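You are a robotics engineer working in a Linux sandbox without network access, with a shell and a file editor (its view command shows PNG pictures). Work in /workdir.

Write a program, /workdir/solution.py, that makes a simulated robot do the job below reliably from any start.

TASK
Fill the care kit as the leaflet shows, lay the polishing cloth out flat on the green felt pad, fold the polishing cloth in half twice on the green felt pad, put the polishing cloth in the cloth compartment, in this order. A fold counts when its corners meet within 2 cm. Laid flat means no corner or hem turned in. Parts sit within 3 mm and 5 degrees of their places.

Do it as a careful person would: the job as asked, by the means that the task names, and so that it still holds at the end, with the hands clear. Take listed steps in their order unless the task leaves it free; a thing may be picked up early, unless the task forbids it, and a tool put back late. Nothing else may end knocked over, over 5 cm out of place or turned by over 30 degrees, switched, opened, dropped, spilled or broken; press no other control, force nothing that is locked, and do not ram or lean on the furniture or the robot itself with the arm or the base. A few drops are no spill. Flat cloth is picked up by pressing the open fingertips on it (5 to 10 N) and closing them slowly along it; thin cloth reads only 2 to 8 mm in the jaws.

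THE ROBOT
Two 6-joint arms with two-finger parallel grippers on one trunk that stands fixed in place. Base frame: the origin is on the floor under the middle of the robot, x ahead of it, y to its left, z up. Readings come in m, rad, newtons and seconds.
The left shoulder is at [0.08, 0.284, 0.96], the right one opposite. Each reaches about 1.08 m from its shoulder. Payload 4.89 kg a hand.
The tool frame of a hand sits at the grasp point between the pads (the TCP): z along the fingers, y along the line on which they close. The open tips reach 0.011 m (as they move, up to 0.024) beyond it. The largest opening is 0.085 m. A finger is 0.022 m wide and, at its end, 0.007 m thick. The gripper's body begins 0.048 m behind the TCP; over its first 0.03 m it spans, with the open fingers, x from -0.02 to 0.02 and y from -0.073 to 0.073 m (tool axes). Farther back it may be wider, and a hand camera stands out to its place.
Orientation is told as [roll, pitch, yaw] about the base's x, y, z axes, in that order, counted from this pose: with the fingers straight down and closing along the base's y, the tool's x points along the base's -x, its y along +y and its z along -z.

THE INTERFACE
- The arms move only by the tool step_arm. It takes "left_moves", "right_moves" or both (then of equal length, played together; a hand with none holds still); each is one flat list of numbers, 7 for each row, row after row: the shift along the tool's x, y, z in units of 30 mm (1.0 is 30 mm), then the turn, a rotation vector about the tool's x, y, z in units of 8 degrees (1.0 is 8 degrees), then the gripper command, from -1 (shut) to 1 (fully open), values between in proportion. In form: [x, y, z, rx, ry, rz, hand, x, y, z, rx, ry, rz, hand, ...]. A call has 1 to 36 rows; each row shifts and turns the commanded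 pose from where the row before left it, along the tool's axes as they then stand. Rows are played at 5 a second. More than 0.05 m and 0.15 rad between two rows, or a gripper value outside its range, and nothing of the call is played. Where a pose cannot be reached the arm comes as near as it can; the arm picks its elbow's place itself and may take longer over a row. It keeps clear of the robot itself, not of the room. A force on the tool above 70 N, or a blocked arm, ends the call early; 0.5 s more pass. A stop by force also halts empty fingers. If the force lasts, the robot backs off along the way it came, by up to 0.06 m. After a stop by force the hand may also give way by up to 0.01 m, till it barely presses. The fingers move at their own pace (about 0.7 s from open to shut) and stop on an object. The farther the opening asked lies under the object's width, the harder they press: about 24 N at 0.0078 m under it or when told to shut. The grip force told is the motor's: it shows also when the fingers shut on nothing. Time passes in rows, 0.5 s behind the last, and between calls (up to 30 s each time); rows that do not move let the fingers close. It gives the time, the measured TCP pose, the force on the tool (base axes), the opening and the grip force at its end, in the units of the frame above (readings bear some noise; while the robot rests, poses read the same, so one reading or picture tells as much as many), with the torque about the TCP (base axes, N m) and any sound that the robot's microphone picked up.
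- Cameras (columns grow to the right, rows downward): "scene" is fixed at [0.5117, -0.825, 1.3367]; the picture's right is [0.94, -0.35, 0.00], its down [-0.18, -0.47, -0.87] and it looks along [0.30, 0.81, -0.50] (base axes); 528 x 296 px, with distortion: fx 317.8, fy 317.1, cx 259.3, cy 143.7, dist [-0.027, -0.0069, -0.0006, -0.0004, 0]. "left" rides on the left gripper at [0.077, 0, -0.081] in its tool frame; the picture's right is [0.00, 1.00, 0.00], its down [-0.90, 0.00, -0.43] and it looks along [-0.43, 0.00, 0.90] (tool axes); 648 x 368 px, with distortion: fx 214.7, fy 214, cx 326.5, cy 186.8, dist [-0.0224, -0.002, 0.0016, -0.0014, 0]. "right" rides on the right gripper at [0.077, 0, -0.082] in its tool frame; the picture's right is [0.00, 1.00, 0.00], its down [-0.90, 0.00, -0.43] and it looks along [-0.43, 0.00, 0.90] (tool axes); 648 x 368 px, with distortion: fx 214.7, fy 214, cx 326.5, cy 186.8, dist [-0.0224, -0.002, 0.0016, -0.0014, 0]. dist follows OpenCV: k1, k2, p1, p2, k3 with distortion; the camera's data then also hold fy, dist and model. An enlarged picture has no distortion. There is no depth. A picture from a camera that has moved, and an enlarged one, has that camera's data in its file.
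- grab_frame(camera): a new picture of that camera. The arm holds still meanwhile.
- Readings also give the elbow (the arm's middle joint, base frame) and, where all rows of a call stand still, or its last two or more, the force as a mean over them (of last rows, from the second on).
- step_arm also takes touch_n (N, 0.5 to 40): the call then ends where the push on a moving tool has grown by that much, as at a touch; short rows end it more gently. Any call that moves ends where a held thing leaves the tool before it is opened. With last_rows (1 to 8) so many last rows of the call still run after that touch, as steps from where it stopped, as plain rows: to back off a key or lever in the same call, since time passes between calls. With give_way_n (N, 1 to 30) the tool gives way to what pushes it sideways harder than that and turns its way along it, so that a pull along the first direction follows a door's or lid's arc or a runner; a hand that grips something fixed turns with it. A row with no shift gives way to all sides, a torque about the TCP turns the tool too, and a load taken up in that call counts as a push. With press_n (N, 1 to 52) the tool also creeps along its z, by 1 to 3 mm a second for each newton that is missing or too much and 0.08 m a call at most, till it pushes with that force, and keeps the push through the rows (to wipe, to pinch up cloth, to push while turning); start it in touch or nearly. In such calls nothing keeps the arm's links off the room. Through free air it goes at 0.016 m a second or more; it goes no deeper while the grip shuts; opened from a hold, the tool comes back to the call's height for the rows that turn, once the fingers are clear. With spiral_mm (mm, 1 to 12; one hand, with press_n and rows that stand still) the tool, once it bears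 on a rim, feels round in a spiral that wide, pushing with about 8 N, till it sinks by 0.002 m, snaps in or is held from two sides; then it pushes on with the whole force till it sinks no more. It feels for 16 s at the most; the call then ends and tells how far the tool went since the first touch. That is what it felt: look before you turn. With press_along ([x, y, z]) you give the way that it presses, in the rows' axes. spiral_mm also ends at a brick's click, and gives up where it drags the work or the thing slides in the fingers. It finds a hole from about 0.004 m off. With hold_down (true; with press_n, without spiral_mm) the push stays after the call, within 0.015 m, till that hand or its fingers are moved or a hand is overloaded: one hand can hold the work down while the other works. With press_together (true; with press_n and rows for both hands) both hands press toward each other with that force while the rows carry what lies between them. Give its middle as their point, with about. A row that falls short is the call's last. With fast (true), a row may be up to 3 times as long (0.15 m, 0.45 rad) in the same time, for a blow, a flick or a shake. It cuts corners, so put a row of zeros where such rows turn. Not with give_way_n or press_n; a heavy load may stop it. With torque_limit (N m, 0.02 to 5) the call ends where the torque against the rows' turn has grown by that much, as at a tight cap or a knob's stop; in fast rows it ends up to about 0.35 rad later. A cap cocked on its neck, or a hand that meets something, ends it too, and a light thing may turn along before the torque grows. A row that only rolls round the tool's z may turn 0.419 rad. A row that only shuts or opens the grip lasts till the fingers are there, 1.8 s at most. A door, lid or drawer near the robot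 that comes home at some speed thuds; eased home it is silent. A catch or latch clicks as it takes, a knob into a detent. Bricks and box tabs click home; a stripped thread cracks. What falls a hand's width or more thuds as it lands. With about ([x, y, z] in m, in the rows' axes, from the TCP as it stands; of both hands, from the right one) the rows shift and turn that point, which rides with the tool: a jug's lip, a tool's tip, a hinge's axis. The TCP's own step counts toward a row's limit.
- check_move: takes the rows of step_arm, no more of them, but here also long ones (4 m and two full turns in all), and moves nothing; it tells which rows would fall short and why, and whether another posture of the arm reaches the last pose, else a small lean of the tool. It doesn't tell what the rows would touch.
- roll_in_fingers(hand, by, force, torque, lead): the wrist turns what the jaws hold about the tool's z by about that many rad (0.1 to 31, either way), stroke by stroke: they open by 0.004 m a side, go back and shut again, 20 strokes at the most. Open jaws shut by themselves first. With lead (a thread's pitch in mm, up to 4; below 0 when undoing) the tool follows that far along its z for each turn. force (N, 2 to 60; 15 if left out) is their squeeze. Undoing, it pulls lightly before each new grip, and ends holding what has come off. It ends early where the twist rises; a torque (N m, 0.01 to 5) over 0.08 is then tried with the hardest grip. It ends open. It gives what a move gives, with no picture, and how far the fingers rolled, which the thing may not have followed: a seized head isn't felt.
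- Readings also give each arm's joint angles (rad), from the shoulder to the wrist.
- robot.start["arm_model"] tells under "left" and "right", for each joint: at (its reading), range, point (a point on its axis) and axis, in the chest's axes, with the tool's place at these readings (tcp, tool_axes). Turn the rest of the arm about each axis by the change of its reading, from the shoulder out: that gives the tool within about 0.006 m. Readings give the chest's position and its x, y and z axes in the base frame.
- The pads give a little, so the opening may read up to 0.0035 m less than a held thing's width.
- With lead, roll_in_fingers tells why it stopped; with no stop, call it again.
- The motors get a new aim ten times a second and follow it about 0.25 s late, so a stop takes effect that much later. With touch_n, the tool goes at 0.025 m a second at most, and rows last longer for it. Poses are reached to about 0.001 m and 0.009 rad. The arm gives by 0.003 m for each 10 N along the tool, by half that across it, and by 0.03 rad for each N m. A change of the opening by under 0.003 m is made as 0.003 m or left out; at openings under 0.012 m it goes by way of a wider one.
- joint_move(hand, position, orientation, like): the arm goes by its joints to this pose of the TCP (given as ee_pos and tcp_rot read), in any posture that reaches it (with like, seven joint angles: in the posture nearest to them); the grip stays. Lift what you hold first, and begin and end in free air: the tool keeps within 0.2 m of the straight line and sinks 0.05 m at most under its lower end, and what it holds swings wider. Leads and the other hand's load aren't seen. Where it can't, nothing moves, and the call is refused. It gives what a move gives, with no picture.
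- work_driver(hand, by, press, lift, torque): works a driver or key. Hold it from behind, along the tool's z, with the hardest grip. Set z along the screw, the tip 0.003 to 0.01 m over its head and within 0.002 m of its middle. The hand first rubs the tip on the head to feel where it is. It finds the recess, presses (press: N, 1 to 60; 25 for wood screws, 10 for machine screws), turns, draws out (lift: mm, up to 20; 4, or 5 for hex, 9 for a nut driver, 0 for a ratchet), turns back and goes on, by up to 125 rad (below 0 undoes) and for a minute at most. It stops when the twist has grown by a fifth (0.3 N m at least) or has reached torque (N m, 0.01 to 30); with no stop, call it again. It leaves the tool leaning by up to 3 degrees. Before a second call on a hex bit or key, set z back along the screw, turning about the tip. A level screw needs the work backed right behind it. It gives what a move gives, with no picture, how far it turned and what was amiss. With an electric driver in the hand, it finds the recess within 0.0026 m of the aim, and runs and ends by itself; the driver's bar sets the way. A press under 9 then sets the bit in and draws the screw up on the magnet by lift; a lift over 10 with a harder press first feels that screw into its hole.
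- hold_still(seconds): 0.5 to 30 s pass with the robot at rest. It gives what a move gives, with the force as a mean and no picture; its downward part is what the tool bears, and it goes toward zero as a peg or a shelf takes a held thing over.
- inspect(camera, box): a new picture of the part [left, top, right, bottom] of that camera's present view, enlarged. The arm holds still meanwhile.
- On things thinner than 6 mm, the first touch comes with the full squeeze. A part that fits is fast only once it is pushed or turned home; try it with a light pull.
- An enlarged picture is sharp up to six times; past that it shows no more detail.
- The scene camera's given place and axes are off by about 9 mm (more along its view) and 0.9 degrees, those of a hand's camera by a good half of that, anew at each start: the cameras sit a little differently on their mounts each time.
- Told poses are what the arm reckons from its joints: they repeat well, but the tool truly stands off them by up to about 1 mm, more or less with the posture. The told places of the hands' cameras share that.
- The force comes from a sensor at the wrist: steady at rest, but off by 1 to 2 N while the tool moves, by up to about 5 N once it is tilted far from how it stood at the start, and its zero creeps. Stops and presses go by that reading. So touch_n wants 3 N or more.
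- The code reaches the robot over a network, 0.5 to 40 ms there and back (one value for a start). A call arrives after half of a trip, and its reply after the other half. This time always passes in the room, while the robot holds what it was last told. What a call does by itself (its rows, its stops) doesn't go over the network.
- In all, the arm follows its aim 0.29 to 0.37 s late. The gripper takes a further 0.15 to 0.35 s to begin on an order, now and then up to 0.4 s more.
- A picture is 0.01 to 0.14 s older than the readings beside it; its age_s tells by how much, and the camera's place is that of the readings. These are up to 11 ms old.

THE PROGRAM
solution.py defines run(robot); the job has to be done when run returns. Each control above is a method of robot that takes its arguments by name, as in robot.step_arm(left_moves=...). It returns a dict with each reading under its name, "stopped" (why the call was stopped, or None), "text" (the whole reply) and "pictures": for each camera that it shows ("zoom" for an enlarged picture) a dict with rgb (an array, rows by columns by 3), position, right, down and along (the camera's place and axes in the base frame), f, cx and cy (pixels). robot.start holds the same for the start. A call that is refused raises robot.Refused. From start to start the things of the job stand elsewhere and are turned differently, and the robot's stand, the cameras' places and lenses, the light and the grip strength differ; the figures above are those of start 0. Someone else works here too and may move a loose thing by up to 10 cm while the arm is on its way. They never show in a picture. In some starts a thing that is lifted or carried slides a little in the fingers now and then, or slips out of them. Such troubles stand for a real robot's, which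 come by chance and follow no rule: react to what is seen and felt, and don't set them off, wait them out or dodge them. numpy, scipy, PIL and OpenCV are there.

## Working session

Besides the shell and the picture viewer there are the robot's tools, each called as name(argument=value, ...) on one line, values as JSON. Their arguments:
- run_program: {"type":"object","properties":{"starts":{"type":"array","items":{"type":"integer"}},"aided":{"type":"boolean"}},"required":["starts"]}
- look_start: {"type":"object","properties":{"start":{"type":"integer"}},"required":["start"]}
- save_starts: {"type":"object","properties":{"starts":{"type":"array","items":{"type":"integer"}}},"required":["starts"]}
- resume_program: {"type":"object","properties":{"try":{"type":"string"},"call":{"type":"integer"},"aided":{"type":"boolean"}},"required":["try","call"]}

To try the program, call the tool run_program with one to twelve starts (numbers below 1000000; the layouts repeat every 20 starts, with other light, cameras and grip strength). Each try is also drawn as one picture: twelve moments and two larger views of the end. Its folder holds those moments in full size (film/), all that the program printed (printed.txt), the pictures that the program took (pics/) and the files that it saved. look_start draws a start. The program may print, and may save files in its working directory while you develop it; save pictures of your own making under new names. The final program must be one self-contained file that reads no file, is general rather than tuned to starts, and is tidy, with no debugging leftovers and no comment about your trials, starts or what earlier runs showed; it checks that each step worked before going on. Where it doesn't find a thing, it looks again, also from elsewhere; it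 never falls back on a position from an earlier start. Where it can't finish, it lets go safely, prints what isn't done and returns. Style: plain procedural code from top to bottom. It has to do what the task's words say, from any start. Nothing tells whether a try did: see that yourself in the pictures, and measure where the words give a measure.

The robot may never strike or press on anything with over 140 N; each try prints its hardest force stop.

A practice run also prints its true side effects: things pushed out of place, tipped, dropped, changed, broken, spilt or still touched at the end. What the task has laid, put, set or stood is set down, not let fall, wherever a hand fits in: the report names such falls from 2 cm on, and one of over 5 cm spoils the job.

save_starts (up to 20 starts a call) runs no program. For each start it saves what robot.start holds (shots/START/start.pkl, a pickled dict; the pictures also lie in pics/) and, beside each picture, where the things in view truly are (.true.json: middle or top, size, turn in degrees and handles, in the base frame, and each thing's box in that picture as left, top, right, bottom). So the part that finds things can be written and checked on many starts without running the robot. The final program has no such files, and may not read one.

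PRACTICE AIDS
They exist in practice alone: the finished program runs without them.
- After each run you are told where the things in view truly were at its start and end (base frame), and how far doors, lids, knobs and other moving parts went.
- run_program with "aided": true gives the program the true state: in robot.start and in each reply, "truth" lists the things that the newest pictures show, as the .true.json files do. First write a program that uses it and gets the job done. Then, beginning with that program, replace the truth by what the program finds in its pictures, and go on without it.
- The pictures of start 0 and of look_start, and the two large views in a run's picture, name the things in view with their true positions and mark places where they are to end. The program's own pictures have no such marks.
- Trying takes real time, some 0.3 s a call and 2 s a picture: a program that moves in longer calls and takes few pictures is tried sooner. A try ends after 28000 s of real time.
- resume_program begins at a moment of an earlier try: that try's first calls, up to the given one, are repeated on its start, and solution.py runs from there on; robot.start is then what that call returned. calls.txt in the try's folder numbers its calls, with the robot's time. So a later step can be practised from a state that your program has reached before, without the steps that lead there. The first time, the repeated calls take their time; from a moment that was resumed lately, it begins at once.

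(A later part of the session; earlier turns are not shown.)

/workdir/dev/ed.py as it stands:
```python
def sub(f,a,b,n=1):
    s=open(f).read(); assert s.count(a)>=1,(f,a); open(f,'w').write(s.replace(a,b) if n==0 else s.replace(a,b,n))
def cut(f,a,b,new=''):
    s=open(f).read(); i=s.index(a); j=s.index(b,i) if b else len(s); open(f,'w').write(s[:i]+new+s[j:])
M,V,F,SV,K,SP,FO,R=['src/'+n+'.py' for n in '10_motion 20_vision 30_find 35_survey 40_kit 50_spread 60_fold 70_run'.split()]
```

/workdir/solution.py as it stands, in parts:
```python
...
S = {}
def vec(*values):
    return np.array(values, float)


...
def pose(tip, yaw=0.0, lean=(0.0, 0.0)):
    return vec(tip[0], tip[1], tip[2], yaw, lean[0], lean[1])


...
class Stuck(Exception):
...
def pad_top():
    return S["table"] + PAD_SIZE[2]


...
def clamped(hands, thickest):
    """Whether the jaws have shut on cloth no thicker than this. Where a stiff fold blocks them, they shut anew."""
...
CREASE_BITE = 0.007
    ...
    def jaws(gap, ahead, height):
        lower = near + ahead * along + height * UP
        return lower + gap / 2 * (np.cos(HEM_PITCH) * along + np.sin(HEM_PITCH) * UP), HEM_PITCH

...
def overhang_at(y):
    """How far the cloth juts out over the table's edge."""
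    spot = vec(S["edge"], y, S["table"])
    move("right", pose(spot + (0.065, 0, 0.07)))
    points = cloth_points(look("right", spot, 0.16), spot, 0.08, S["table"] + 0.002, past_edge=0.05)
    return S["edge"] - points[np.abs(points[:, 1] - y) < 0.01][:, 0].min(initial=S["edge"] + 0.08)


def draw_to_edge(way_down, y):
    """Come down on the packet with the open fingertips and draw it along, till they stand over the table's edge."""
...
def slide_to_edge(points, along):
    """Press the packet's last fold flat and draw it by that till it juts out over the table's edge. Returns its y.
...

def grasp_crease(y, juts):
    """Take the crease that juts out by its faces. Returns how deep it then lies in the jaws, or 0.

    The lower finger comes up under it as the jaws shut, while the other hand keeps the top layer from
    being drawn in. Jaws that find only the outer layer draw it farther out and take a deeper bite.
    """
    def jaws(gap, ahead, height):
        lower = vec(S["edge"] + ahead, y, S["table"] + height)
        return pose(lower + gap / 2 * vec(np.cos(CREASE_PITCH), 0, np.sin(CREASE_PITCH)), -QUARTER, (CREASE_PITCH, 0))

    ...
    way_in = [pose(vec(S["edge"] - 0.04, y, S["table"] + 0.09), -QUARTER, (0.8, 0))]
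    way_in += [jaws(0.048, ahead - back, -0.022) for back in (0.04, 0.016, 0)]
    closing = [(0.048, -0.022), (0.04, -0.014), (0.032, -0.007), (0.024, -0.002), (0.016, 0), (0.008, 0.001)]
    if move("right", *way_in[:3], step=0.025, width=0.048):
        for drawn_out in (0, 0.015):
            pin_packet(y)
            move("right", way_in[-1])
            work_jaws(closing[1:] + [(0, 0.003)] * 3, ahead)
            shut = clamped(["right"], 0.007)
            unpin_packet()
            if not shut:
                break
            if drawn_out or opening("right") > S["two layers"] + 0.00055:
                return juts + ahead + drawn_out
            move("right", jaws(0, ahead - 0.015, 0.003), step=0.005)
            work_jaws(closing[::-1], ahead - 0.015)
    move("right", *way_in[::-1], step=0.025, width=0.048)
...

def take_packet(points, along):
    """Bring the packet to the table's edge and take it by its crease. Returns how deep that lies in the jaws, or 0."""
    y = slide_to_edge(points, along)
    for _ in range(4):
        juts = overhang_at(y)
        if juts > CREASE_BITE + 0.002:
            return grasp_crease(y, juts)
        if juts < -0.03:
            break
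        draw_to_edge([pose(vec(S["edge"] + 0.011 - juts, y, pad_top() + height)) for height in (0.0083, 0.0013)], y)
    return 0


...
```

```bash
cd /workdir && python3 - <<'E'
exec(open('dev/ed.py').read())
sub(FO,'def grasp_crease(y, juts):','def grasp_crease(y, juts, thickest):')
sub(FO,'shut = clamped(["right"], 0.007)','shut = clamped(["right"], thickest)')
sub(FO,'''def take_packet(points, along):
    """Bring the packet to the table's edge and take it by its crease. Returns how deep that lies in the jaws, or 0."""
    y = slide_to_edge(points, along)
    for _ in range(4):
        juts = overhang_at(y)
        if juts > CREASE_BITE + 0.002:
            return grasp_crease(y, juts)
        if juts < -0.03:
            break
        draw_to_edge([pose(vec(S["edge"] + 0.011 - juts, y, pad_top() + height)) for height in (0.0083, 0.0013)], y)
    return 0
''','''def jut_out(y):
    """Draw the packet on till it juts out far enough for the jaws. Returns how far it then does, or 0."""
    for _ in range(4):
        juts = overhang_at(y)
        if juts > CREASE_BITE + 0.002:
            return juts
        if juts < -0.03:
            break
        draw_to_edge([pose(vec(S["edge"] + 0.011 - juts, y, pad_top() + height)) for height in (0.0083, 0.0013)], y)
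    return 0


def take_packet(points, along):
    """Bring the packet to the table's edge and take it by its crease. Returns how deep that lies in the jaws, or 0.

    Jaws that stall on a bunched crease hold the layers poorly, so such a hold is taken only as the last resort.
    """
    y = slide_to_edge(points, along)
    for thickest in (0.0055, 0.007, 0.014):
        juts = jut_out(y)
        bite = grasp_crease(y, juts, thickest) if juts else 0
        if bite or not juts:
            break
    return bite
''')
E
cat src/*.py > solution.py && python3 -m py_compile solution.py && cp solution.py dev/solution_140.py && diff dev/solution_135.py solution.py; awk 'length>120' solution.py | wc -l; python3 -m pyflakes solution.py 2>/dev/null
```

```text
1966c1966
< def grasp_crease(y, juts):
---
> def grasp_crease(y, juts, thickest):
1988c1988
<             shut = clamped(["right"], 0.007)
---
>             shut = clamped(["right"], thickest)
2000,2002c2000,2001
< def take_packet(points, along):
<     """Bring the packet to the table's edge and take it by its crease. Returns how deep that lies in the jaws, or 0."""
<     y = slide_to_edge(points, along)
---
> def jut_out(y):
>     """Draw the packet on till it juts out far enough for the jaws. Returns how far it then does, or 0."""
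2006c2005
<             return grasp_crease(y, juts)
---
>             return juts
2012a2012,2025
> def take_packet(points, along):
>     """Bring the packet to the table's edge and take it by its crease. Returns how deep that lies in the jaws, or 0.
> 
>     Jaws that stall on a bunched crease hold the layers poorly, so such a hold is taken only as the last resort.
>     """
>     y = slide_to_edge(points, along)
>     for thickest in (0.0055, 0.007, 0.014):
>         juts = jut_out(y)
>         bite = grasp_crease(y, juts, thickest) if juts else 0
>         if bite or not juts:
>             break
>     return bite
> 
> 
2025a2039,2040
>     over_wall = ((-0.17, 0.157 - bite, 0.5), (-0.135, 0.145 - bite, 0.5), (-0.08, 0.127 - bite, 0.4))
>     way_down = ((-0.02, 0.089 - bite / 2, 0.3), (0.037 - bite, 0.045, 0.2), (0.065 - bite, 0.018, 0.2))
2027,2028c2042,2043
<     move("right", at(-0.17, 0.15, 0.5), at(-0.135, 0.138, 0.5), at(-0.08, 0.12, 0.4), step=0.014)
<     move("right", at(-0.02, 0.085, 0.3), at(0.037 - bite, 0.045, 0.2), at(0.065 - bite, 0.018, 0.2), step=0.014)
---
>     for stations in (over_wall, way_down):
>         move("right", *(at(*station) for station in stations), step=0.014)
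0
```

run_program(starts=[503,504,505,506,507,508,509,510,511,512,513,514])

```text
start 503: the program ran to its end; ended at 396 s after 206 calls; force stops 0; side effects: none; picture: runs/140_start503/film.png
truly, at the start (base frame, m): cork block middle [0.653, -0.134, 0.755], turned -90.0 degrees; wax tin middle [0.653, -0.056, 0.756], turned 169.0 degrees; wax brush middle [0.694, -0.377, 0.77], turned 8.0 degrees; oil bottle middle [0.668, -0.221, 0.786], turned -110.0 degrees; yellow wax stick middle [0.636, -0.363, 0.771], turned -131.0 degrees; red wax stick middle [0.735, -0.537, 0.771], turned -172.0 degrees; black wax stick middle [0.673, -0.459, 0.771], turned -133.0 degrees; polishing cloth middle [0.787, 0.511, 0.757], its own corners [[0.694, 0.546, 0.741], [0.695, 0.467, 0.749], [0.872, 0.515, 0.741], [0.86, 0.607, 0.743]], 28% lying open; green felt pad top [0.795, 0.165, 0.743], turned -90.0 degrees; cloth compartment top [0.862, -0.15, 0.746], turned -90.0 degrees; care kit tray middle [0.862, -0.22, 0.757], turned -90.0 degrees; leaflet middle [1.102, -0.262, 0.873], turned -83.0 degrees
truly, at the end (base frame, m): cork block middle [0.833, -0.286, 0.761], turned -90.0 degrees; wax tin middle [0.919, -0.288, 0.762], turned 169.0 degrees; wax brush middle [0.921, -0.352, 0.776], turned 8.0 degrees; oil bottle middle [0.866, -0.352, 0.792], turned -111.0 degrees; yellow wax stick middle [0.785, -0.33, 0.777], turned -132.0 degrees; red wax stick middle [0.786, -0.367, 0.777], turned -173.0 degrees; black wax stick middle [0.819, -0.35, 0.777], turned -132.0 degrees; polishing cloth middle [0.865, -0.147, 0.749], its own corners [[0.788, -0.079, 0.749], [0.791, -0.084, 0.751], [0.801, -0.076, 0.747], [0.793, -0.08, 0.748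]], 27% lying open; green felt pad top [0.795, 0.165, 0.743], turned -90.0 degrees; cloth compartment top [0.863, -0.148, 0.746], turned -90.0 degrees; care kit tray middle [0.862, -0.218, 0.757], turned -90.0 degrees
The job is done.

start 504: the program ran to its end; ended at 420 s after 211 calls; force stops 0; side effects: none; picture: runs/140_start504/film.png
truly, at the start (base frame, m): cork block middle [0.689, -0.104, 0.755], turned -93.0 degrees; wax tin middle [0.712, -0.344, 0.756], turned 77.0 degrees; wax brush middle [0.627, -0.329, 0.77], turned -93.0 degrees; oil bottle middle [0.614, -0.265, 0.786], turned -2.0 degrees; yellow wax stick middle [0.714, -0.506, 0.771], turned -4.0 degrees; red wax stick middle [0.717, -0.262, 0.771], turned 30.0 degrees; black wax stick middle [0.898, -0.501, 0.771], turned -16.0 degrees; polishing cloth middle [0.872, 0.437, 0.757], its own corners [[0.802, 0.449, 0.741], [0.786, 0.382, 0.749], [0.955, 0.456, 0.741], [0.882, 0.538, 0.741]], 25% lying open; green felt pad top [0.795, 0.115, 0.743], turned -90.0 degrees; cloth compartment top [0.862, -0.2, 0.746], turned -90.0 degrees
truly, at the end (base frame, m): cork block middle [0.833, -0.337, 0.761], turned -90.0 degrees; wax tin middle [0.92, -0.339, 0.762], turned 76.0 degrees; wax brush middle [0.921, -0.403, 0.776], turned -93.0 degrees; oil bottle middle [0.866, -0.404, 0.792], turned -8.0 degrees; yellow wax stick middle [0.786, -0.381, 0.777], turned -4.0 degrees; red wax stick middle [0.786, -0.42, 0.777], turned 30.0 degrees; black wax stick middle [0.818, -0.399, 0.777], turned -15.0 degrees; polishing cloth middle [0.866, -0.195, 0.749], its own corners [[0.79, -0.127, 0.747], [0.792, -0.131, 0.75], [0.805, -0.12, 0.747], [0.796, -0.126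, 0.747]], 27% lying open; green felt pad top [0.795, 0.115, 0.743], turned -90.0 degrees; cloth compartment top [0.862, -0.199, 0.746], turned -90.0 degrees; care kit tray middle [0.862, -0.269, 0.757], turned -90.0 degrees
The job is done.

start 505: the program ran to its end; ended at 322 s after 163 calls; force stops 0; side effects: none; picture: runs/140_start505/film.png
truly, at the start (base frame, m): cork block middle [0.66, -0.166, 0.755], turned 94.0 degrees; wax tin middle [0.7, -0.092, 0.756], turned -87.0 degrees; wax brush middle [0.716, -0.259, 0.77], turned -115.0 degrees; oil bottle middle [0.668, -0.332, 0.786], turned 10.0 degrees; yellow wax stick middle [0.65, -0.481, 0.771], turned 3.0 degrees; red wax stick middle [0.663, -0.244, 0.771], turned 84.0 degrees; black wax stick middle [0.647, -0.393, 0.771], turned 97.0 degrees; polishing cloth middle [0.795, 0.476, 0.756], its own corners [[0.686, 0.485, 0.741], [0.709, 0.412, 0.75], [0.871, 0.496, 0.741], [0.841, 0.581, 0.741]], 29% lying open; green felt pad top [0.795, 0.115, 0.743], turned -90.0 degrees; cloth compartment top [0.862, -0.2, 0.746], turned -90.0 degrees; care kit tray middle [0.862, -0.27, 0.757], turned -90.0 degrees
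truly, at the end (base frame, m): cork block middle [0.831, -0.336, 0.761], turned 90.0 degrees; wax tin middle [0.921, -0.336, 0.762], turned -87.0 degrees; wax brush middle [0.92, -0.401, 0.776], turned -116.0 degrees; oil bottle middle [0.865, -0.401, 0.792], turned 10.0 degrees; yellow wax stick middle [0.786, -0.379, 0.777], turned 3.0 degrees; red wax stick middle [0.786, -0.416, 0.777], turned 83.0 degrees; black wax stick middle [0.818, -0.398, 0.777], turned 96.0 degrees; polishing cloth middle [0.829, 0.133, 0.744], its own corners [[0.671, -0.001, 0.744], [0.964, -0.027, 0.744], [0.987, 0.263, 0.742], [0.697, 0.292, 0.743]], 98% lying open; green felt pad top [0.795, 0.115, 0.743], turned -90.0 degrees; cloth compartment top [0.863, -0.197, 0.746], turned -90.0 degrees; care kit tray middle [0.862, -0.267, 0.757], turned -90.0 degrees
Stopped: the cloth does not lie flat. Not done: lay the cloth out flat; fold the cloth twice; put the cloth in its compartment.

start 506: the program ran to its end; ended at 402 s after 203 calls; force stops 0; side effects: none; picture: runs/140_start506/film.png
truly, at the start (base frame, m): cork block middle [0.671, -0.163, 0.755], turned -71.0 degrees; wax tin middle [0.676, -0.055, 0.756], turned -82.0 degrees; wax brush middle [0.715, -0.524, 0.77], turned -51.0 degrees; oil bottle middle [0.717, -0.283, 0.786], turned 118.0 degrees; yellow wax stick middle [0.636, -0.459, 0.771], turned 116.0 degrees; red wax stick middle [0.653, -0.281, 0.771], turned -88.0 degrees; black wax stick middle [0.652, -0.358, 0.771], turned -99.0 degrees; polishing cloth middle [0.813, 0.548, 0.755], its own corners [[0.731, 0.549, 0.741], [0.729, 0.48, 0.75], [0.919, 0.574, 0.741], [0.802, 0.639, 0.741]], 29% lying open; green felt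 pad top [0.795, 0.165, 0.743], turned -90.0 degrees; cloth compartment top [0.862, -0.15, 0.746], turned -90.0 degrees; care kit tray middle [0.862, -0.22, 0.757], turned -90.0 degrees
truly, at the end (base frame, m): cork block middle [0.832, -0.288, 0.761], turned -90.0 degrees; wax tin middle [0.92, -0.288, 0.762], turned -82.0 degrees; wax brush middle [0.921, -0.353, 0.776], turned -51.0 degrees; oil bottle middle [0.865, -0.354, 0.792], turned 119.0 degrees; yellow wax stick middle [0.784, -0.331, 0.777], turned 116.0 degrees; red wax stick middle [0.785, -0.369, 0.777], turned -87.0 degrees; black wax stick middle [0.82, -0.35, 0.777], turned -100.0 degrees; polishing cloth middle [0.863, -0.148, 0.749], its own corners [[0.787, -0.081, 0.747], [0.791, -0.083, 0.752], [0.798, -0.077, 0.747], [0.79, -0.083, 0.747]], 25% lying open; green felt pad top [0.795, 0.165, 0.743], turned -90.0 degrees; cloth compartment top [0.862, -0.148, 0.746], turned -90.0 degrees; care kit tray middle [0.862, -0.218, 0.757], turned -90.0 degrees
The job is done.

start 507: the program ran to its end; ended at 416 s after 223 calls; force stops 0; side effects: none; picture: runs/140_start507/film.png
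truly, at the start (base frame, m): cork block middle [0.669, -0.192, 0.755], turned 106.0 degrees; wax tin middle [0.67, -0.067, 0.756], turned -107.0 degrees; wax brush middle [0.696, -0.291, 0.77], turned -3.0 degrees; oil bottle middle [0.779, -0.436, 0.786], turned -110.0 degrees; yellow wax stick middle [0.691, -0.342, 0.771], turned -128.0 degrees; red wax stick middle [0.73, -0.413, 0.771], turned 91.0 degrees; black wax stick middle [0.66, -0.5, 0.771], turned 45.0 degrees; polishing cloth middle [0.806, 0.419, 0.756], its own corners [[0.698, 0.436, 0.747], [0.721, 0.362, 0.749], [0.902, 0.429, 0.741], [0.87, 0.509, 0.741]], 29% lying open; green felt pad top [0.795, 0.165, 0.743], turned -90.0 degrees; cloth compartment top [0.862, -0.15, 0.746], turned -90.0 degrees; care kit tray middle [0.862, -0.22, 0.757], turned -90.0 degrees
truly, at the end (base frame, m): cork block middle [0.832, -0.286, 0.761], turned 90.0 degrees; wax tin middle [0.92, -0.289, 0.762], turned -107.0 degrees; wax brush middle [0.921, -0.353, 0.776], turned -14.0 degrees; oil bottle middle [0.865, -0.352, 0.792], turned -110.0 degrees; yellow wax stick middle [0.786, -0.33, 0.777], turned -127.0 degrees; red wax stick middle [0.784, -0.368, 0.777], turned 90.0 degrees; black wax stick middle [0.818, -0.349, 0.777], turned 61.0 degrees; polishing cloth middle [0.865, -0.146, 0.749], its own corners [[0.79, -0.077, 0.747], [0.793, -0.082, 0.751], [0.803, -0.074, 0.747], [0.794, -0.08, 0.747]], 26% lying open; green felt pad top [0.795, 0.165, 0.743], turned -90.0 degrees; cloth compartment top [0.863, -0.147, 0.746], turned -90.0 degrees; care kit tray middle [0.862, -0.217, 0.757], turned -90.0 degrees
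The job is done.

start 508: the program ran to its end; ended at 414 s after 209 calls; force stops 0; side effects: none; picture: runs/140_start508/film.png
truly, at the start (base frame, m): cork block middle [0.735, -0.18, 0.755], turned 99.0 degrees; wax tin middle [0.702, -0.076, 0.756], turned 173.0 degrees; wax brush middle [0.838, -0.513, 0.77], turned -90.0 degrees; oil bottle middle [0.725, -0.264, 0.786], turned 82.0 degrees; yellow wax stick middle [0.784, -0.277, 0.771], turned -104.0 degrees; red wax stick middle [0.683, -0.375, 0.771], turned 87.0 degrees; black wax stick middle [0.84, -0.419, 0.771], turned 63.0 degrees; polishing cloth middle [0.831, 0.504, 0.756], its own corners [[0.73, 0.5, 0.741], [0.766, 0.43, 0.749], [0.912, 0.546, 0.741], [0.797, 0.59, 0.741]], 26% lying open; green felt pad top [0.845, 0.165, 0.743], turned -90.0 degrees; cloth compartment top [0.912, -0.15, 0.746], turned -90.0 degrees; care kit tray middle [0.912, -0.22, 0.757], turned -90.0 degrees
truly, at the end (base frame, m): cork block middle [0.883, -0.286, 0.761], turned 90.0 degrees; wax tin middle [0.97, -0.288, 0.762], turned 172.0 degrees; wax brush middle [0.971, -0.351, 0.776], turned -90.0 degrees; oil bottle middle [0.915, -0.351, 0.792], turned 81.0 degrees; yellow wax stick middle [0.836, -0.329, 0.777], turned -103.0 degrees; red wax stick middle [0.835, -0.367, 0.777], turned 87.0 degrees; black wax stick middle [0.868, -0.349, 0.777], turned 23.0 degrees; polishing cloth middle [0.916, -0.144, 0.749], its own corners [[0.842, -0.073, 0.748], [0.844, -0.078, 0.75], [0.854, -0.071, 0.747], [0.846, -0.077, 0.747]], 27% lying open; green felt pad top [0.845, 0.165, 0.743], turned -90.0 degrees; cloth compartment top [0.912, -0.147, 0.746], turned -90.0 degrees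; care kit tray middle [0.912, -0.217, 0.757], turned -90.0 degrees
The job is done.

start 509: the program ran to its end; ended at 432 s after 220 calls; force stops 0; side effects: none; picture: runs/140_start509/film.png
truly, at the start (base frame, m): cork block middle [0.683, -0.308, 0.755], turned -81.0 degrees; wax tin middle [0.653, -0.19, 0.756], turned -100.0 degrees; wax brush middle [0.663, -0.402, 0.77], turned 107.0 degrees; oil bottle middle [0.722, -0.177, 0.786], turned -174.0 degrees; yellow wax stick middle [0.704, -0.62, 0.771], turned 46.0 degrees; red wax stick middle [0.72, -0.231, 0.771], turned -95.0 degrees; black wax stick middle [0.698, -0.547, 0.771], turned -170.0 degrees; polishing cloth middle [0.758, 0.36, 0.756], its own corners [[0.655, 0.396, 0.743], [0.665, 0.324, 0.751], [0.855, 0.336, 0.741], [0.802, 0.464, 0.741]], 30% lying open; green felt pad top [0.795, 0.065, 0.743], turned -90.0 degrees; cloth compartment top [0.862, -0.25, 0.746], turned -90.0 degrees; care kit tray middle [0.862, -0.32, 0.757], turned -90.0 degrees
truly, at the end (base frame, m): cork block middle [0.833, -0.388, 0.761], turned -90.0 degrees; wax tin middle [0.919, -0.389, 0.762], turned -100.0 degrees; wax brush middle [0.922, -0.454, 0.776], turned 105.0 degrees; oil bottle middle [0.865, -0.454, 0.792], turned 176.0 degrees; yellow wax stick middle [0.786, -0.432, 0.777], turned 46.0 degrees; red wax stick middle [0.786, -0.47, 0.777], turned -96.0 degrees; black wax stick middle [0.819, -0.452, 0.777], turned -170.0 degrees; polishing cloth middle [0.864, -0.251, 0.749], its own corners [[0.787, -0.183, 0.748], [0.792, -0.184, 0.752], [0.798, -0.183, 0.747], [0.79, -0.187, 0.747]], 26% lying open; green felt pad top [0.795, 0.065, 0.743], turned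 -90.0 degrees; cloth compartment top [0.862, -0.249, 0.746], turned -90.0 degrees; care kit tray middle [0.862, -0.319, 0.757], turned -90.0 degrees
The job is done.

start 510: the program ran to its end; ended at 409 s after 204 calls; force stops 0; side effects: none; picture: runs/140_start510/film.png
truly, at the start (base frame, m): cork block middle [0.698, -0.188, 0.755], turned -95.0 degrees; wax tin middle [0.645, -0.095, 0.756], turned -58.0 degrees; wax brush middle [0.684, -0.551, 0.77], turned -96.0 degrees; oil bottle middle [0.675, -0.259, 0.786], turned -121.0 degrees; yellow wax stick middle [0.71, -0.388, 0.771], turned -129.0 degrees; red wax stick middle [0.71, -0.329, 0.771], turned -61.0 degrees; black wax stick middle [0.617, -0.228, 0.771], turned 140.0 degrees; polishing cloth middle [0.843, 0.473, 0.758], its own corners [[0.76, 0.499, 0.742], [0.764, 0.425, 0.755], [0.949, 0.477, 0.741], [0.847, 0.566, 0.741]], 26% lying open; green felt pad top [0.795, 0.115, 0.743], turned -90.0 degrees; cloth compartment top [0.862, -0.2, 0.746], turned -90.0 degrees; care kit tray middle [0.862, -0.27, 0.757], turned -90.0 degrees
truly, at the end (base frame, m): cork block middle [0.832, -0.338, 0.761], turned -90.0 degrees; wax tin middle [0.92, -0.34, 0.762], turned -58.0 degrees; wax brush middle [0.922, -0.406, 0.776], turned -97.0 degrees; oil bottle middle [0.866, -0.406, 0.792], turned -122.0 degrees; yellow wax stick middle [0.786, -0.383, 0.777], turned -129.0 degrees; red wax stick middle [0.785, -0.421, 0.777], turned -62.0 degrees; black wax stick middle [0.819, -0.402, 0.777], turned 140.0 degrees; polishing cloth middle [0.865, -0.203, 0.749], its own corners [[0.789, -0.134, 0.749], [0.792, -0.139, 0.751], [0.799, -0.138, 0.747], [0.791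, -0.135, 0.748]], 26% lying open; green felt pad top [0.795, 0.115, 0.743], turned -90.0 degrees; cloth compartment top [0.862, -0.2, 0.746], turned -90.0 degrees; care kit tray middle [0.862, -0.27, 0.757], turned -90.0 degrees
The job is done.

start 511: the program ran to its end; ended at 421 s after 210 calls; force stops 0; side effects: none; picture: runs/140_start511/film.png
truly, at the start (base frame, m): cork block middle [0.687, -0.068, 0.755], turned -80.0 degrees; wax tin middle [0.674, -0.245, 0.756], turned -44.0 degrees; wax brush middle [0.73, -0.421, 0.77], turned -133.0 degrees; oil bottle middle [0.691, -0.147, 0.786], turned -55.0 degrees; yellow wax stick middle [0.627, -0.153, 0.771], turned -46.0 degrees; red wax stick middle [0.636, -0.349, 0.771], turned -123.0 degrees; black wax stick middle [0.728, -0.326, 0.771], turned -25.0 degrees; polishing cloth middle [0.772, 0.597, 0.755], its own corners [[0.661, 0.58, 0.741], [0.707, 0.512, 0.748], [0.853, 0.634, 0.741], [0.731, 0.681, 0.741]], 33% lying open; green felt pad top [0.795, 0.215, 0.743], turned -90.0 degrees; cloth compartment top [0.862, -0.1, 0.746], turned -90.0 degrees; care kit tray middle [0.862, -0.17, 0.757], turned -90.0 degrees
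truly, at the end (base frame, m): cork block middle [0.832, -0.238, 0.761], turned -90.0 degrees; wax tin middle [0.919, -0.241, 0.762], turned -45.0 degrees; wax brush middle [0.922, -0.306, 0.776], turned -133.0 degrees; oil bottle middle [0.867, -0.305, 0.792], turned -56.0 degrees; yellow wax stick middle [0.785, -0.284, 0.777], turned -46.0 degrees; red wax stick middle [0.785, -0.322, 0.777], turned -123.0 degrees; black wax stick middle [0.818, -0.302, 0.777], turned -26.0 degrees; polishing cloth middle [0.863, -0.099, 0.749], its own corners [[0.786, -0.032, 0.747], [0.791, -0.034, 0.75], [0.798, -0.027, 0.747], [0.79, -0.034, 0.747]], 25% lying open; green felt pad top [0.795, 0.215, 0.743], turned -90.0 degrees; cloth compartment top [0.862, -0.1, 0.746], turned -90.0 degrees; care kit tray middle [0.862, -0.17, 0.757], turned -90.0 degrees
The job is done.

start 512: the program ran to its end; ended at 409 s after 201 calls; force stops 0; side effects: none; picture: runs/140_start512/film.png
truly, at the start (base frame, m): cork block middle [0.693, -0.183, 0.755], turned -90.0 degrees; wax tin middle [0.608, -0.107, 0.756], turned 171.0 degrees; wax brush middle [0.687, -0.263, 0.77], turned -115.0 degrees; oil bottle middle [0.705, -0.106, 0.786], turned -70.0 degrees; yellow wax stick middle [0.617, -0.214, 0.771], turned -132.0 degrees; red wax stick middle [0.688, -0.433, 0.771], turned 63.0 degrees; black wax stick middle [0.63, -0.259, 0.771], turned 6.0 degrees; polishing cloth middle [0.754, 0.422, 0.755], its own corners [[0.666, 0.444, 0.741], [0.669, 0.364, 0.75], [0.848, 0.44, 0.741], [0.768, 0.529, 0.741]], 28% lying open; green felt pad top [0.795, 0.115, 0.743], turned -90.0 degrees; cloth compartment top [0.862, -0.2, 0.746], turned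 -90.0 degrees; care kit tray middle [0.862, -0.27, 0.757], turned -90.0 degrees
truly, at the end (base frame, m): cork block middle [0.831, -0.338, 0.761], turned -90.0 degrees; wax tin middle [0.921, -0.339, 0.762], turned 170.0 degrees; wax brush middle [0.922, -0.406, 0.776], turned -116.0 degrees; oil bottle middle [0.865, -0.406, 0.792], turned -70.0 degrees; yellow wax stick middle [0.785, -0.383, 0.777], turned -107.0 degrees; red wax stick middle [0.785, -0.421, 0.777], turned 63.0 degrees; black wax stick middle [0.819, -0.402, 0.777], turned 6.0 degrees; polishing cloth middle [0.866, -0.199, 0.749], its own corners [[0.79, -0.13, 0.748], [0.794, -0.134, 0.75], [0.802, -0.128, 0.747], [0.794, -0.133, 0.747]], 26% lying open; green felt pad top [0.795, 0.115, 0.743], turned -90.0 degrees; cloth compartment top [0.862, -0.2, 0.746], turned -90.0 degrees; care kit tray middle [0.862, -0.27, 0.757], turned -90.0 degrees
The job is done.

start 513: the program ran to its end; ended at 403 s after 211 calls; force stops 0; side effects: none; picture: runs/140_start513/film.png
truly, at the start (base frame, m): cork block middle [0.644, -0.224, 0.755], turned -180.0 degrees; wax tin middle [0.677, -0.13, 0.756], turned -87.0 degrees; wax brush middle [0.691, -0.362, 0.77], turned -79.0 degrees; oil bottle middle [0.619, -0.343, 0.786], turned 49.0 degrees; yellow wax stick middle [0.722, -0.232, 0.771], turned -28.0 degrees; red wax stick middle [0.699, -0.518, 0.771], turned -107.0 degrees; black wax stick middle [0.669, -0.432, 0.771], turned -18.0 degrees; polishing cloth middle [0.833, 0.373, 0.757], its own corners [[0.734, 0.395, 0.741], [0.748, 0.313, 0.749], [0.925, 0.394, 0.743], [0.815, 0.469, 0.741]], 28% lying open; green felt pad top [0.795, 0.115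, 0.743], turned -90.0 degrees; cloth compartment top [0.862, -0.2, 0.746], turned -90.0 degrees; care kit tray middle [0.862, -0.27, 0.757], turned -90.0 degrees
truly, at the end (base frame, m): cork block middle [0.833, -0.336, 0.761], turned 90.0 degrees; wax tin middle [0.921, -0.338, 0.762], turned -87.0 degrees; wax brush middle [0.921, -0.402, 0.776], turned -79.0 degrees; oil bottle middle [0.866, -0.402, 0.792], turned 48.0 degrees; yellow wax stick middle [0.786, -0.379, 0.777], turned -27.0 degrees; red wax stick middle [0.784, -0.417, 0.777], turned -106.0 degrees; black wax stick middle [0.818, -0.398, 0.777], turned -18.0 degrees; polishing cloth middle [0.867, -0.195, 0.749], its own corners [[0.792, -0.126, 0.748], [0.795, -0.131, 0.75], [0.804, -0.127, 0.747], [0.797, -0.124, 0.747]], 27% lying open; green felt pad top [0.795, 0.115, 0.743], turned -90.0 degrees; cloth compartment top [0.862, -0.197, 0.746], turned -90.0 degrees; care kit tray middle [0.862, -0.267, 0.757], turned -90.0 degrees
The job is done.

start 514: the program ran to its end; ended at 384 s after 203 calls; force stops 0; side effects: none; picture: runs/140_start514/film.png
truly, at the start (base frame, m): cork block middle [0.66, -0.124, 0.755], turned 68.0 degrees; wax tin middle [0.702, -0.293, 0.756], turned 47.0 degrees; wax brush middle [0.713, -0.377, 0.77], turned -84.0 degrees; oil bottle middle [0.769, -0.481, 0.786], turned -110.0 degrees; yellow wax stick middle [0.635, -0.288, 0.771], turned 92.0 degrees; red wax stick middle [0.773, -0.532, 0.771], turned 104.0 degrees; black wax stick middle [0.706, -0.501, 0.771], turned 132.0 degrees; polishing cloth middle [0.752, 0.404, 0.755], its own corners [[0.633, 0.423, 0.743], [0.657, 0.356, 0.751], [0.837, 0.412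, 0.741], [0.787, 0.507, 0.745]], 30% lying open; green felt pad top [0.795, 0.115, 0.743], turned -90.0 degrees; cloth compartment top [0.862, -0.2, 0.746], turned -90.0 degrees; care kit tray middle [0.862, -0.27, 0.757], turned -90.0 degrees
truly, at the end (base frame, m): cork block middle [0.832, -0.337, 0.761], turned 90.0 degrees; wax tin middle [0.92, -0.338, 0.762], turned 46.0 degrees; wax brush middle [0.92, -0.403, 0.776], turned -84.0 degrees; oil bottle middle [0.865, -0.403, 0.792], turned -109.0 degrees; yellow wax stick middle [0.786, -0.38, 0.777], turned 92.0 degrees; red wax stick middle [0.786, -0.419, 0.777], turned 103.0 degrees; black wax stick middle [0.819, -0.399, 0.777], turned 132.0 degrees; polishing cloth middle [0.869, -0.195, 0.749], its own corners [[0.794, -0.125, 0.748], [0.795, -0.129, 0.752], [0.807, -0.121, 0.747], [0.797, -0.131, 0.747]], 27% lying open; green felt pad top [0.795, 0.115, 0.743], turned -90.0 degrees; cloth compartment top [0.862, -0.198, 0.746], turned -90.0 degrees; care kit tray middle [0.862, -0.268, 0.757], turned -90.0 degrees
The job is done.
```

```bash
cd /workdir; cat runs/140_start505/calls.txt | tail -62 | cut -c1-150; ls runs/140_start505/pics | tail -20; sed -n 1,58p src/50_spread.py; sed -n 86,229p src/50_spread.py
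```

```text
102 163.6 s step_arm
103 165.5 s step_arm
104 165.6 s inspect
105 166.6 s step_arm
106 173.3 s step_arm
107 174.8 s step_arm
108 175.9 s step_arm
109 177.7 s step_arm
110 177.7 s inspect
111 180.4 s step_arm
112 182.8 s step_arm
113 182.8 s grab_frame
114 185.3 s step_arm
115 185.3 s inspect
116 188.5 s step_arm
117 190.2 s step_arm
118 192.1 s step_arm
119 200.0 s step_arm
120 202.3 s step_arm
121 210.2 s step_arm
122 214.7 s step_arm
123 214.7 s grab_frame
124 222.8 s step_arm
125 229.1 s step_arm
126 229.1 s grab_frame
127 237.1 s step_arm
128 240.0 s step_arm
129 242.3 s step_arm
130 250.2 s step_arm
131 254.8 s step_arm
132 254.9 s grab_frame
133 263.0 s step_arm
134 269.1 s step_arm
135 269.1 s grab_frame
136 273.4 s step_arm
137 275.1 s step_arm
138 277.8 s step_arm
139 279.3 s step_arm
140 280.8 s step_arm
141 282.4 s step_arm
142 284.3 s step_arm
143 284.3 s inspect
144 287.3 s step_arm
145 288.9 s step_arm
146 290.4 s step_arm
147 291.9 s step_arm
148 294.0 s step_arm
149 296.7 s step_arm
150 298.4 s step_arm
151 300.4 s step_arm
152 302.0 s step_arm
153 303.7 s step_arm
154 306.3 s step_arm
155 306.3 s inspect
156 310.0 s step_arm
157 311.5 s step_arm
158 312.8 s step_arm
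159 314.3 s step_arm
160 316.2 s step_arm
161 316.2 s inspect
162 319.1 s step_arm
163 321.7 s step_arm
134_zoom.json
134_zoom.png
138_left.json
138_left.png
140_zoom.json
140_zoom.png
150_right.json
150_right.png
154_right.json
154_right.png
161_right.json
161_right.png
165_right.json
165_right.png
174_zoom.json
174_zoom.png
187_zoom.json
187_zoom.png
194_zoom.json
194_zoom.png
# ---------------------------------------------------------------- laying the cloth out

SIDE = 0.294
CELL = 0.001
SNAG_FORCE = 6


def pad_top():
    return S["table"] + PAD_SIZE[2]


def cloth_points(pic, centre, half, z, in_tray=False, past_edge=-0.002):
    """The cloth as points a millimetre apart at the height z; none if it is not there."""
    pics = without([pic], packed_shapes() + ([] if in_tray else [tray_points(0.004)]))
    plan = plan_view(pics, "cloth on pine" if in_tray else "cloth", centre, half, [z], CELL)
    cells = grid(centre, half, z, CELL)
    labels, _ = ndimage.label(ndimage.binary_closing((plan > 0.5) & (cells[..., 0] > S["edge"] - past_edge)))
    sizes = np.bincount(labels.ravel())
    sizes[0] = 0
    return cells[(sizes > max(0.4 * sizes.max(), 0.003 / CELL ** 2))[labels]]


def area(points):
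    return len(points) * CELL ** 2


def farthest(points, way):
    return points[(points @ way).argmax()]


def leftward(way):
    return np.cross(UP, way)


def corners_of(points):
    """The cloth's corners, anticlockwise from the far left one, and the width of the bluntest."""
    skew = wrap(np.radians(cv2.minAreaRect(points[:, :2].astype(np.float32) * 1000)[2]), QUARTER)
    corners, blunt = [], 0.0
    for k in range(4):
        way = heading(skew + (k + 0.5) * QUARTER)
        corners.append(farthest(points, way))
        blunt = max(blunt, np.ptp(points[(points - corners[-1]) @ way > -0.005] @ leftward(way)))
    return np.array(corners), blunt


def sight_cloth():
    """The cloth, wherever it lies on the bench."""
    for x, y in ((-0.05, 0.28), (-0.05, 0.0), (0.0, 0.5)):
        move("left", view_pose("left", S["pad"], x, y, 0.27), step=0.048, width=0)
        points = cloth_points(look("left"), here("left")[:3], 0.5, S["table"] + 0.01)
        if len(points):
            return points
    raise Stuck("the cloth was not found")


def holds_cloth(hand):
    return 0.0007 < opening(hand) < 0.009



def corner_pose(spot, yaw, slant):
    """The left hand's pose with a corner in it; the slant lets the cloth's diagonal hang straight."""
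    return reachable("left", spot, yaw, -slant * heading(yaw)[:2])


def hang_before_edge(y, yaw):
    """Lift the held cloth clear and let it down before the table's edge."""
    x, low, high, start = S["edge"], S["table"] + 0.025, S["table"] + 0.38, here("left")
    lifted = 0.9 * at_height(start, S["table"] + 0.13) + 0.1 * vec(x, y, high)
    move("left", reachable("left", lifted, start[3], start[4:] / 2),
         pose(vec(x + 0.1, (start[1] + y) / 2, high), (start[3] + yaw) / 2),
         *(corner_pose(vec(x - 0.12, y, z), yaw, 0.8) for z in (high, low + 0.125)), step=0.035)
    move("left", corner_pose(vec(x - 0.035, y, low), yaw, 0.8), step=0.02)


def drag(way):
    """Draw the held cloth along a way. Where it catches on the table's edge, lift it free and go on."""
    for slope in (0.7, 1.0, 1.3, 1.5):
        move("left", *way, step=0.005, touch_n=SNAG_FORCE)
        q = here("left")
        if not touched() or apart(q, way[-1]) < 0.012:
            break
        span = max(q[0] - S["edge"], 0.03)
        freeing = [shifted(q, vec(span * np.cos(a) - span, 0, span * np.sin(a))) for a in (0.5 * slope, slope)]
        move("left", shifted(q, vec(-0.012, 0, 0.005)), *freeing, step=0.02)
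        move("left", shifted(freeing[1], 0.02 * vec(np.cos(slope), 0, np.sin(slope))), step=0.005, touch_n=SNAG_FORCE)
        move("left", freeing[0], shifted(q, vec(-0.012, 0, 0)), step=0.02)
        way = [p for p in way if apart(p, way[-1]) < apart(q, way[-1])]
    return holds_cloth("left") and apart(here("left"), way[-1]) < 0.012


def drawn_cloth():
    """The cloth that the left hand draws along, as points about that hand."""
    return cloth_points(look("right"), S["pad"][:3] + (0, 0.08, 0), 0.36, pad_top()) - here("left")[:3]


def draw_onto_pad(yaw):
    """Draw the held cloth over the table's edge, which opens it, and swing it round square onto the pad."""
    arc = [placed(S["pad"], vec(0.118, -0.118, PAD_SIZE[2] + 0.012))]
    for k in range(8):
        arc.insert(0, at_height(arc[0] - 0.036 * heading((k - 7.5) * np.pi / 32 - 0.87), S["table"] + 0.02))
    hang_before_edge(arc[0][1], yaw)
    straight = [corner_pose(vec(S["edge"] + 0.12, *arc[0][1:]), yaw, 0.8), corner_pose(arc[0], yaw, 0.5)]
    if not drag(straight):
        return False
    wings = drawn_cloth()[:, 1]
    if min(-wings.min(initial=0), wings.max(initial=0)) < 0.155:
        return False
    swing = [corner_pose(arc[k], yaw - k * np.pi / 32, 0.5 - 0.05 * k) for k in range(1, 9)]
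    return drag(swing) and area(drawn_cloth()) > 0.6 * SIDE ** 2


def let_go(hands, width=0.03):
    set_grip(hands, width)
    follow({hand: [shifted(here(hand), 0.08 * UP - 0.015 * tool_axes(here(hand))[:, 2])] for hand in hands}, 0.03)


def lay_corner_down():
    """Set the held corner down and stroke it flat. False if it clung to the fingers, which then hold it again."""
    S["one layer"] = min(opening("left"), 0.0015)
    q, ahead = here("left"), heading(-QUARTER / 2)
    low = shifted(q, 0.008 * ahead + (pad_top() + 0.008 - q[2]) * UP)
    way = [low, shifted(low, 0.016 * ahead + 0.005 * UP), shifted(low, 0.03 * ahead + 0.006 * UP),
           shifted(low, 0.02 * ahead + 0.08 * UP)]
    follow({"left": [reachable("left", p[:3], p[3], p[4:]) for p in way]}, 0.008, widths=[0, 0.032, 0.032, 0.032])
    set_grip(["left"], 0)
    if holds_cloth("left"):
        return False
    stroke(q[:3] - 0.014 * ahead, 0.015 * ahead)
    return True


def stroke(spot, shift):
    """Press the shut fingertips on the cloth and slide it along with them."""
    hand = "left" if spot[1] > S["pad"][1] or spot[0] > S["pad"][0] else "right"
    if hand == "right":
        move("left", pose(vec(S["edge"] + 0.1, S["pad"][1] + 0.2, S["table"] + 0.28)), step=0.048)
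    q = reachable(hand, at_height(spot, pad_top()) + shift + 0.02 * UP)
    q = shifted(q, -shift - 0.02 * UP)
    move(hand, reachable(hand, q[:3] + 0.1 * UP), shifted(q, 0.015 * UP), width=0)
    move(hand, shifted(q, -0.008 * UP), step=0.004, touch_n=3)
    q = shifted(here(hand), -0.0015 * UP)
    move(hand, q, shifted(q, shift), step=0.006)
    move(hand, shifted(q, shift + 0.01 * UP), reachable(hand, q[:3] + shift + 0.1 * UP))
    if hand == "right":
        watch_pad()


def squared(corners):
    """Where the corners of the smooth cloth belong. A diagonal that is taut already stays as it lies."""
    half = SIDE / np.sqrt(2)
    taut = [k for k in range(4) if apart(corners[k], corners[k - 2]) > 2 * half - 0.008] or list(range(4))
    middle = corners[taut].mean(0)
    out = unit(sum(turn(-k * QUARTER) @ (corners[k] - middle) for k in taut))
    return np.array([middle + half * turn(k * QUARTER) @ out for k in range(4)])


def on_pad(points, margin):
    return np.abs((points - S["pad"][:3]) @ turn(S["pad"][3]))[:, :2].max() < PAD_SIZE[0] / 2 + margin


def smoothed_corners():
    """Stroke the pleats out of the cloth. Returns its corners if it then lies flat on the pad, else None."""
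    for strokes_left in (3, 2, 1, 0):
        points = cloth_points(look_down("left", S["pad"][:3], 0.3, 0.5), S["pad"][:3], 0.26, pad_top() + 0.001)
        if area(points) < 0.75 * SIDE ** 2:
            return None
        corners, blunt = corners_of(points)
        lacks = squared(corners) - corners
        slack = np.linalg.norm(lacks, axis=1)
        if slack.max() < (0.006 if strokes_left > 1 else 0.01):
            return corners if blunt < 0.022 and area(points) > 0.93 * SIDE ** 2 and on_pad(corners, 0.015) else None
        for k in np.flatnonzero(slack > 0.005) if strokes_left else ():
            stroke(corners[k] + 0.03 * unit(points.mean(0) - corners[k]), lacks[k] + 0.002 * unit(lacks[k]))
    return None


def watch_pad():
    """Put the right hand where its camera sees the pad and the left arm has room."""
    move("right", pose(vec(S["edge"] + 0.02, S["pad"][1] - 0.22, S["table"] + 0.28), 0, (0, 0.35)), step=0.048, width=0)


def spread_cloth():
    """Lay the heap out flat on the pad. Returns the cloth's corners."""
    watch_pad()
    for _ in range(4):
        if grasp_tip(sight_cloth()):
            break
        let_go(["left"])
    else:
        raise Stuck("no corner of the cloth could be taken")
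    for attempt in range(6):
        if draw_onto_pad(QUARTER if attempt % 2 else 0.2 - QUARTER) and lay_corner_down():
            break
    else:
        raise Stuck("the cloth did not open")
    corners = smoothed_corners()
    if corners is None:
        raise Stuck("the cloth does not lie flat")
    return corners
```

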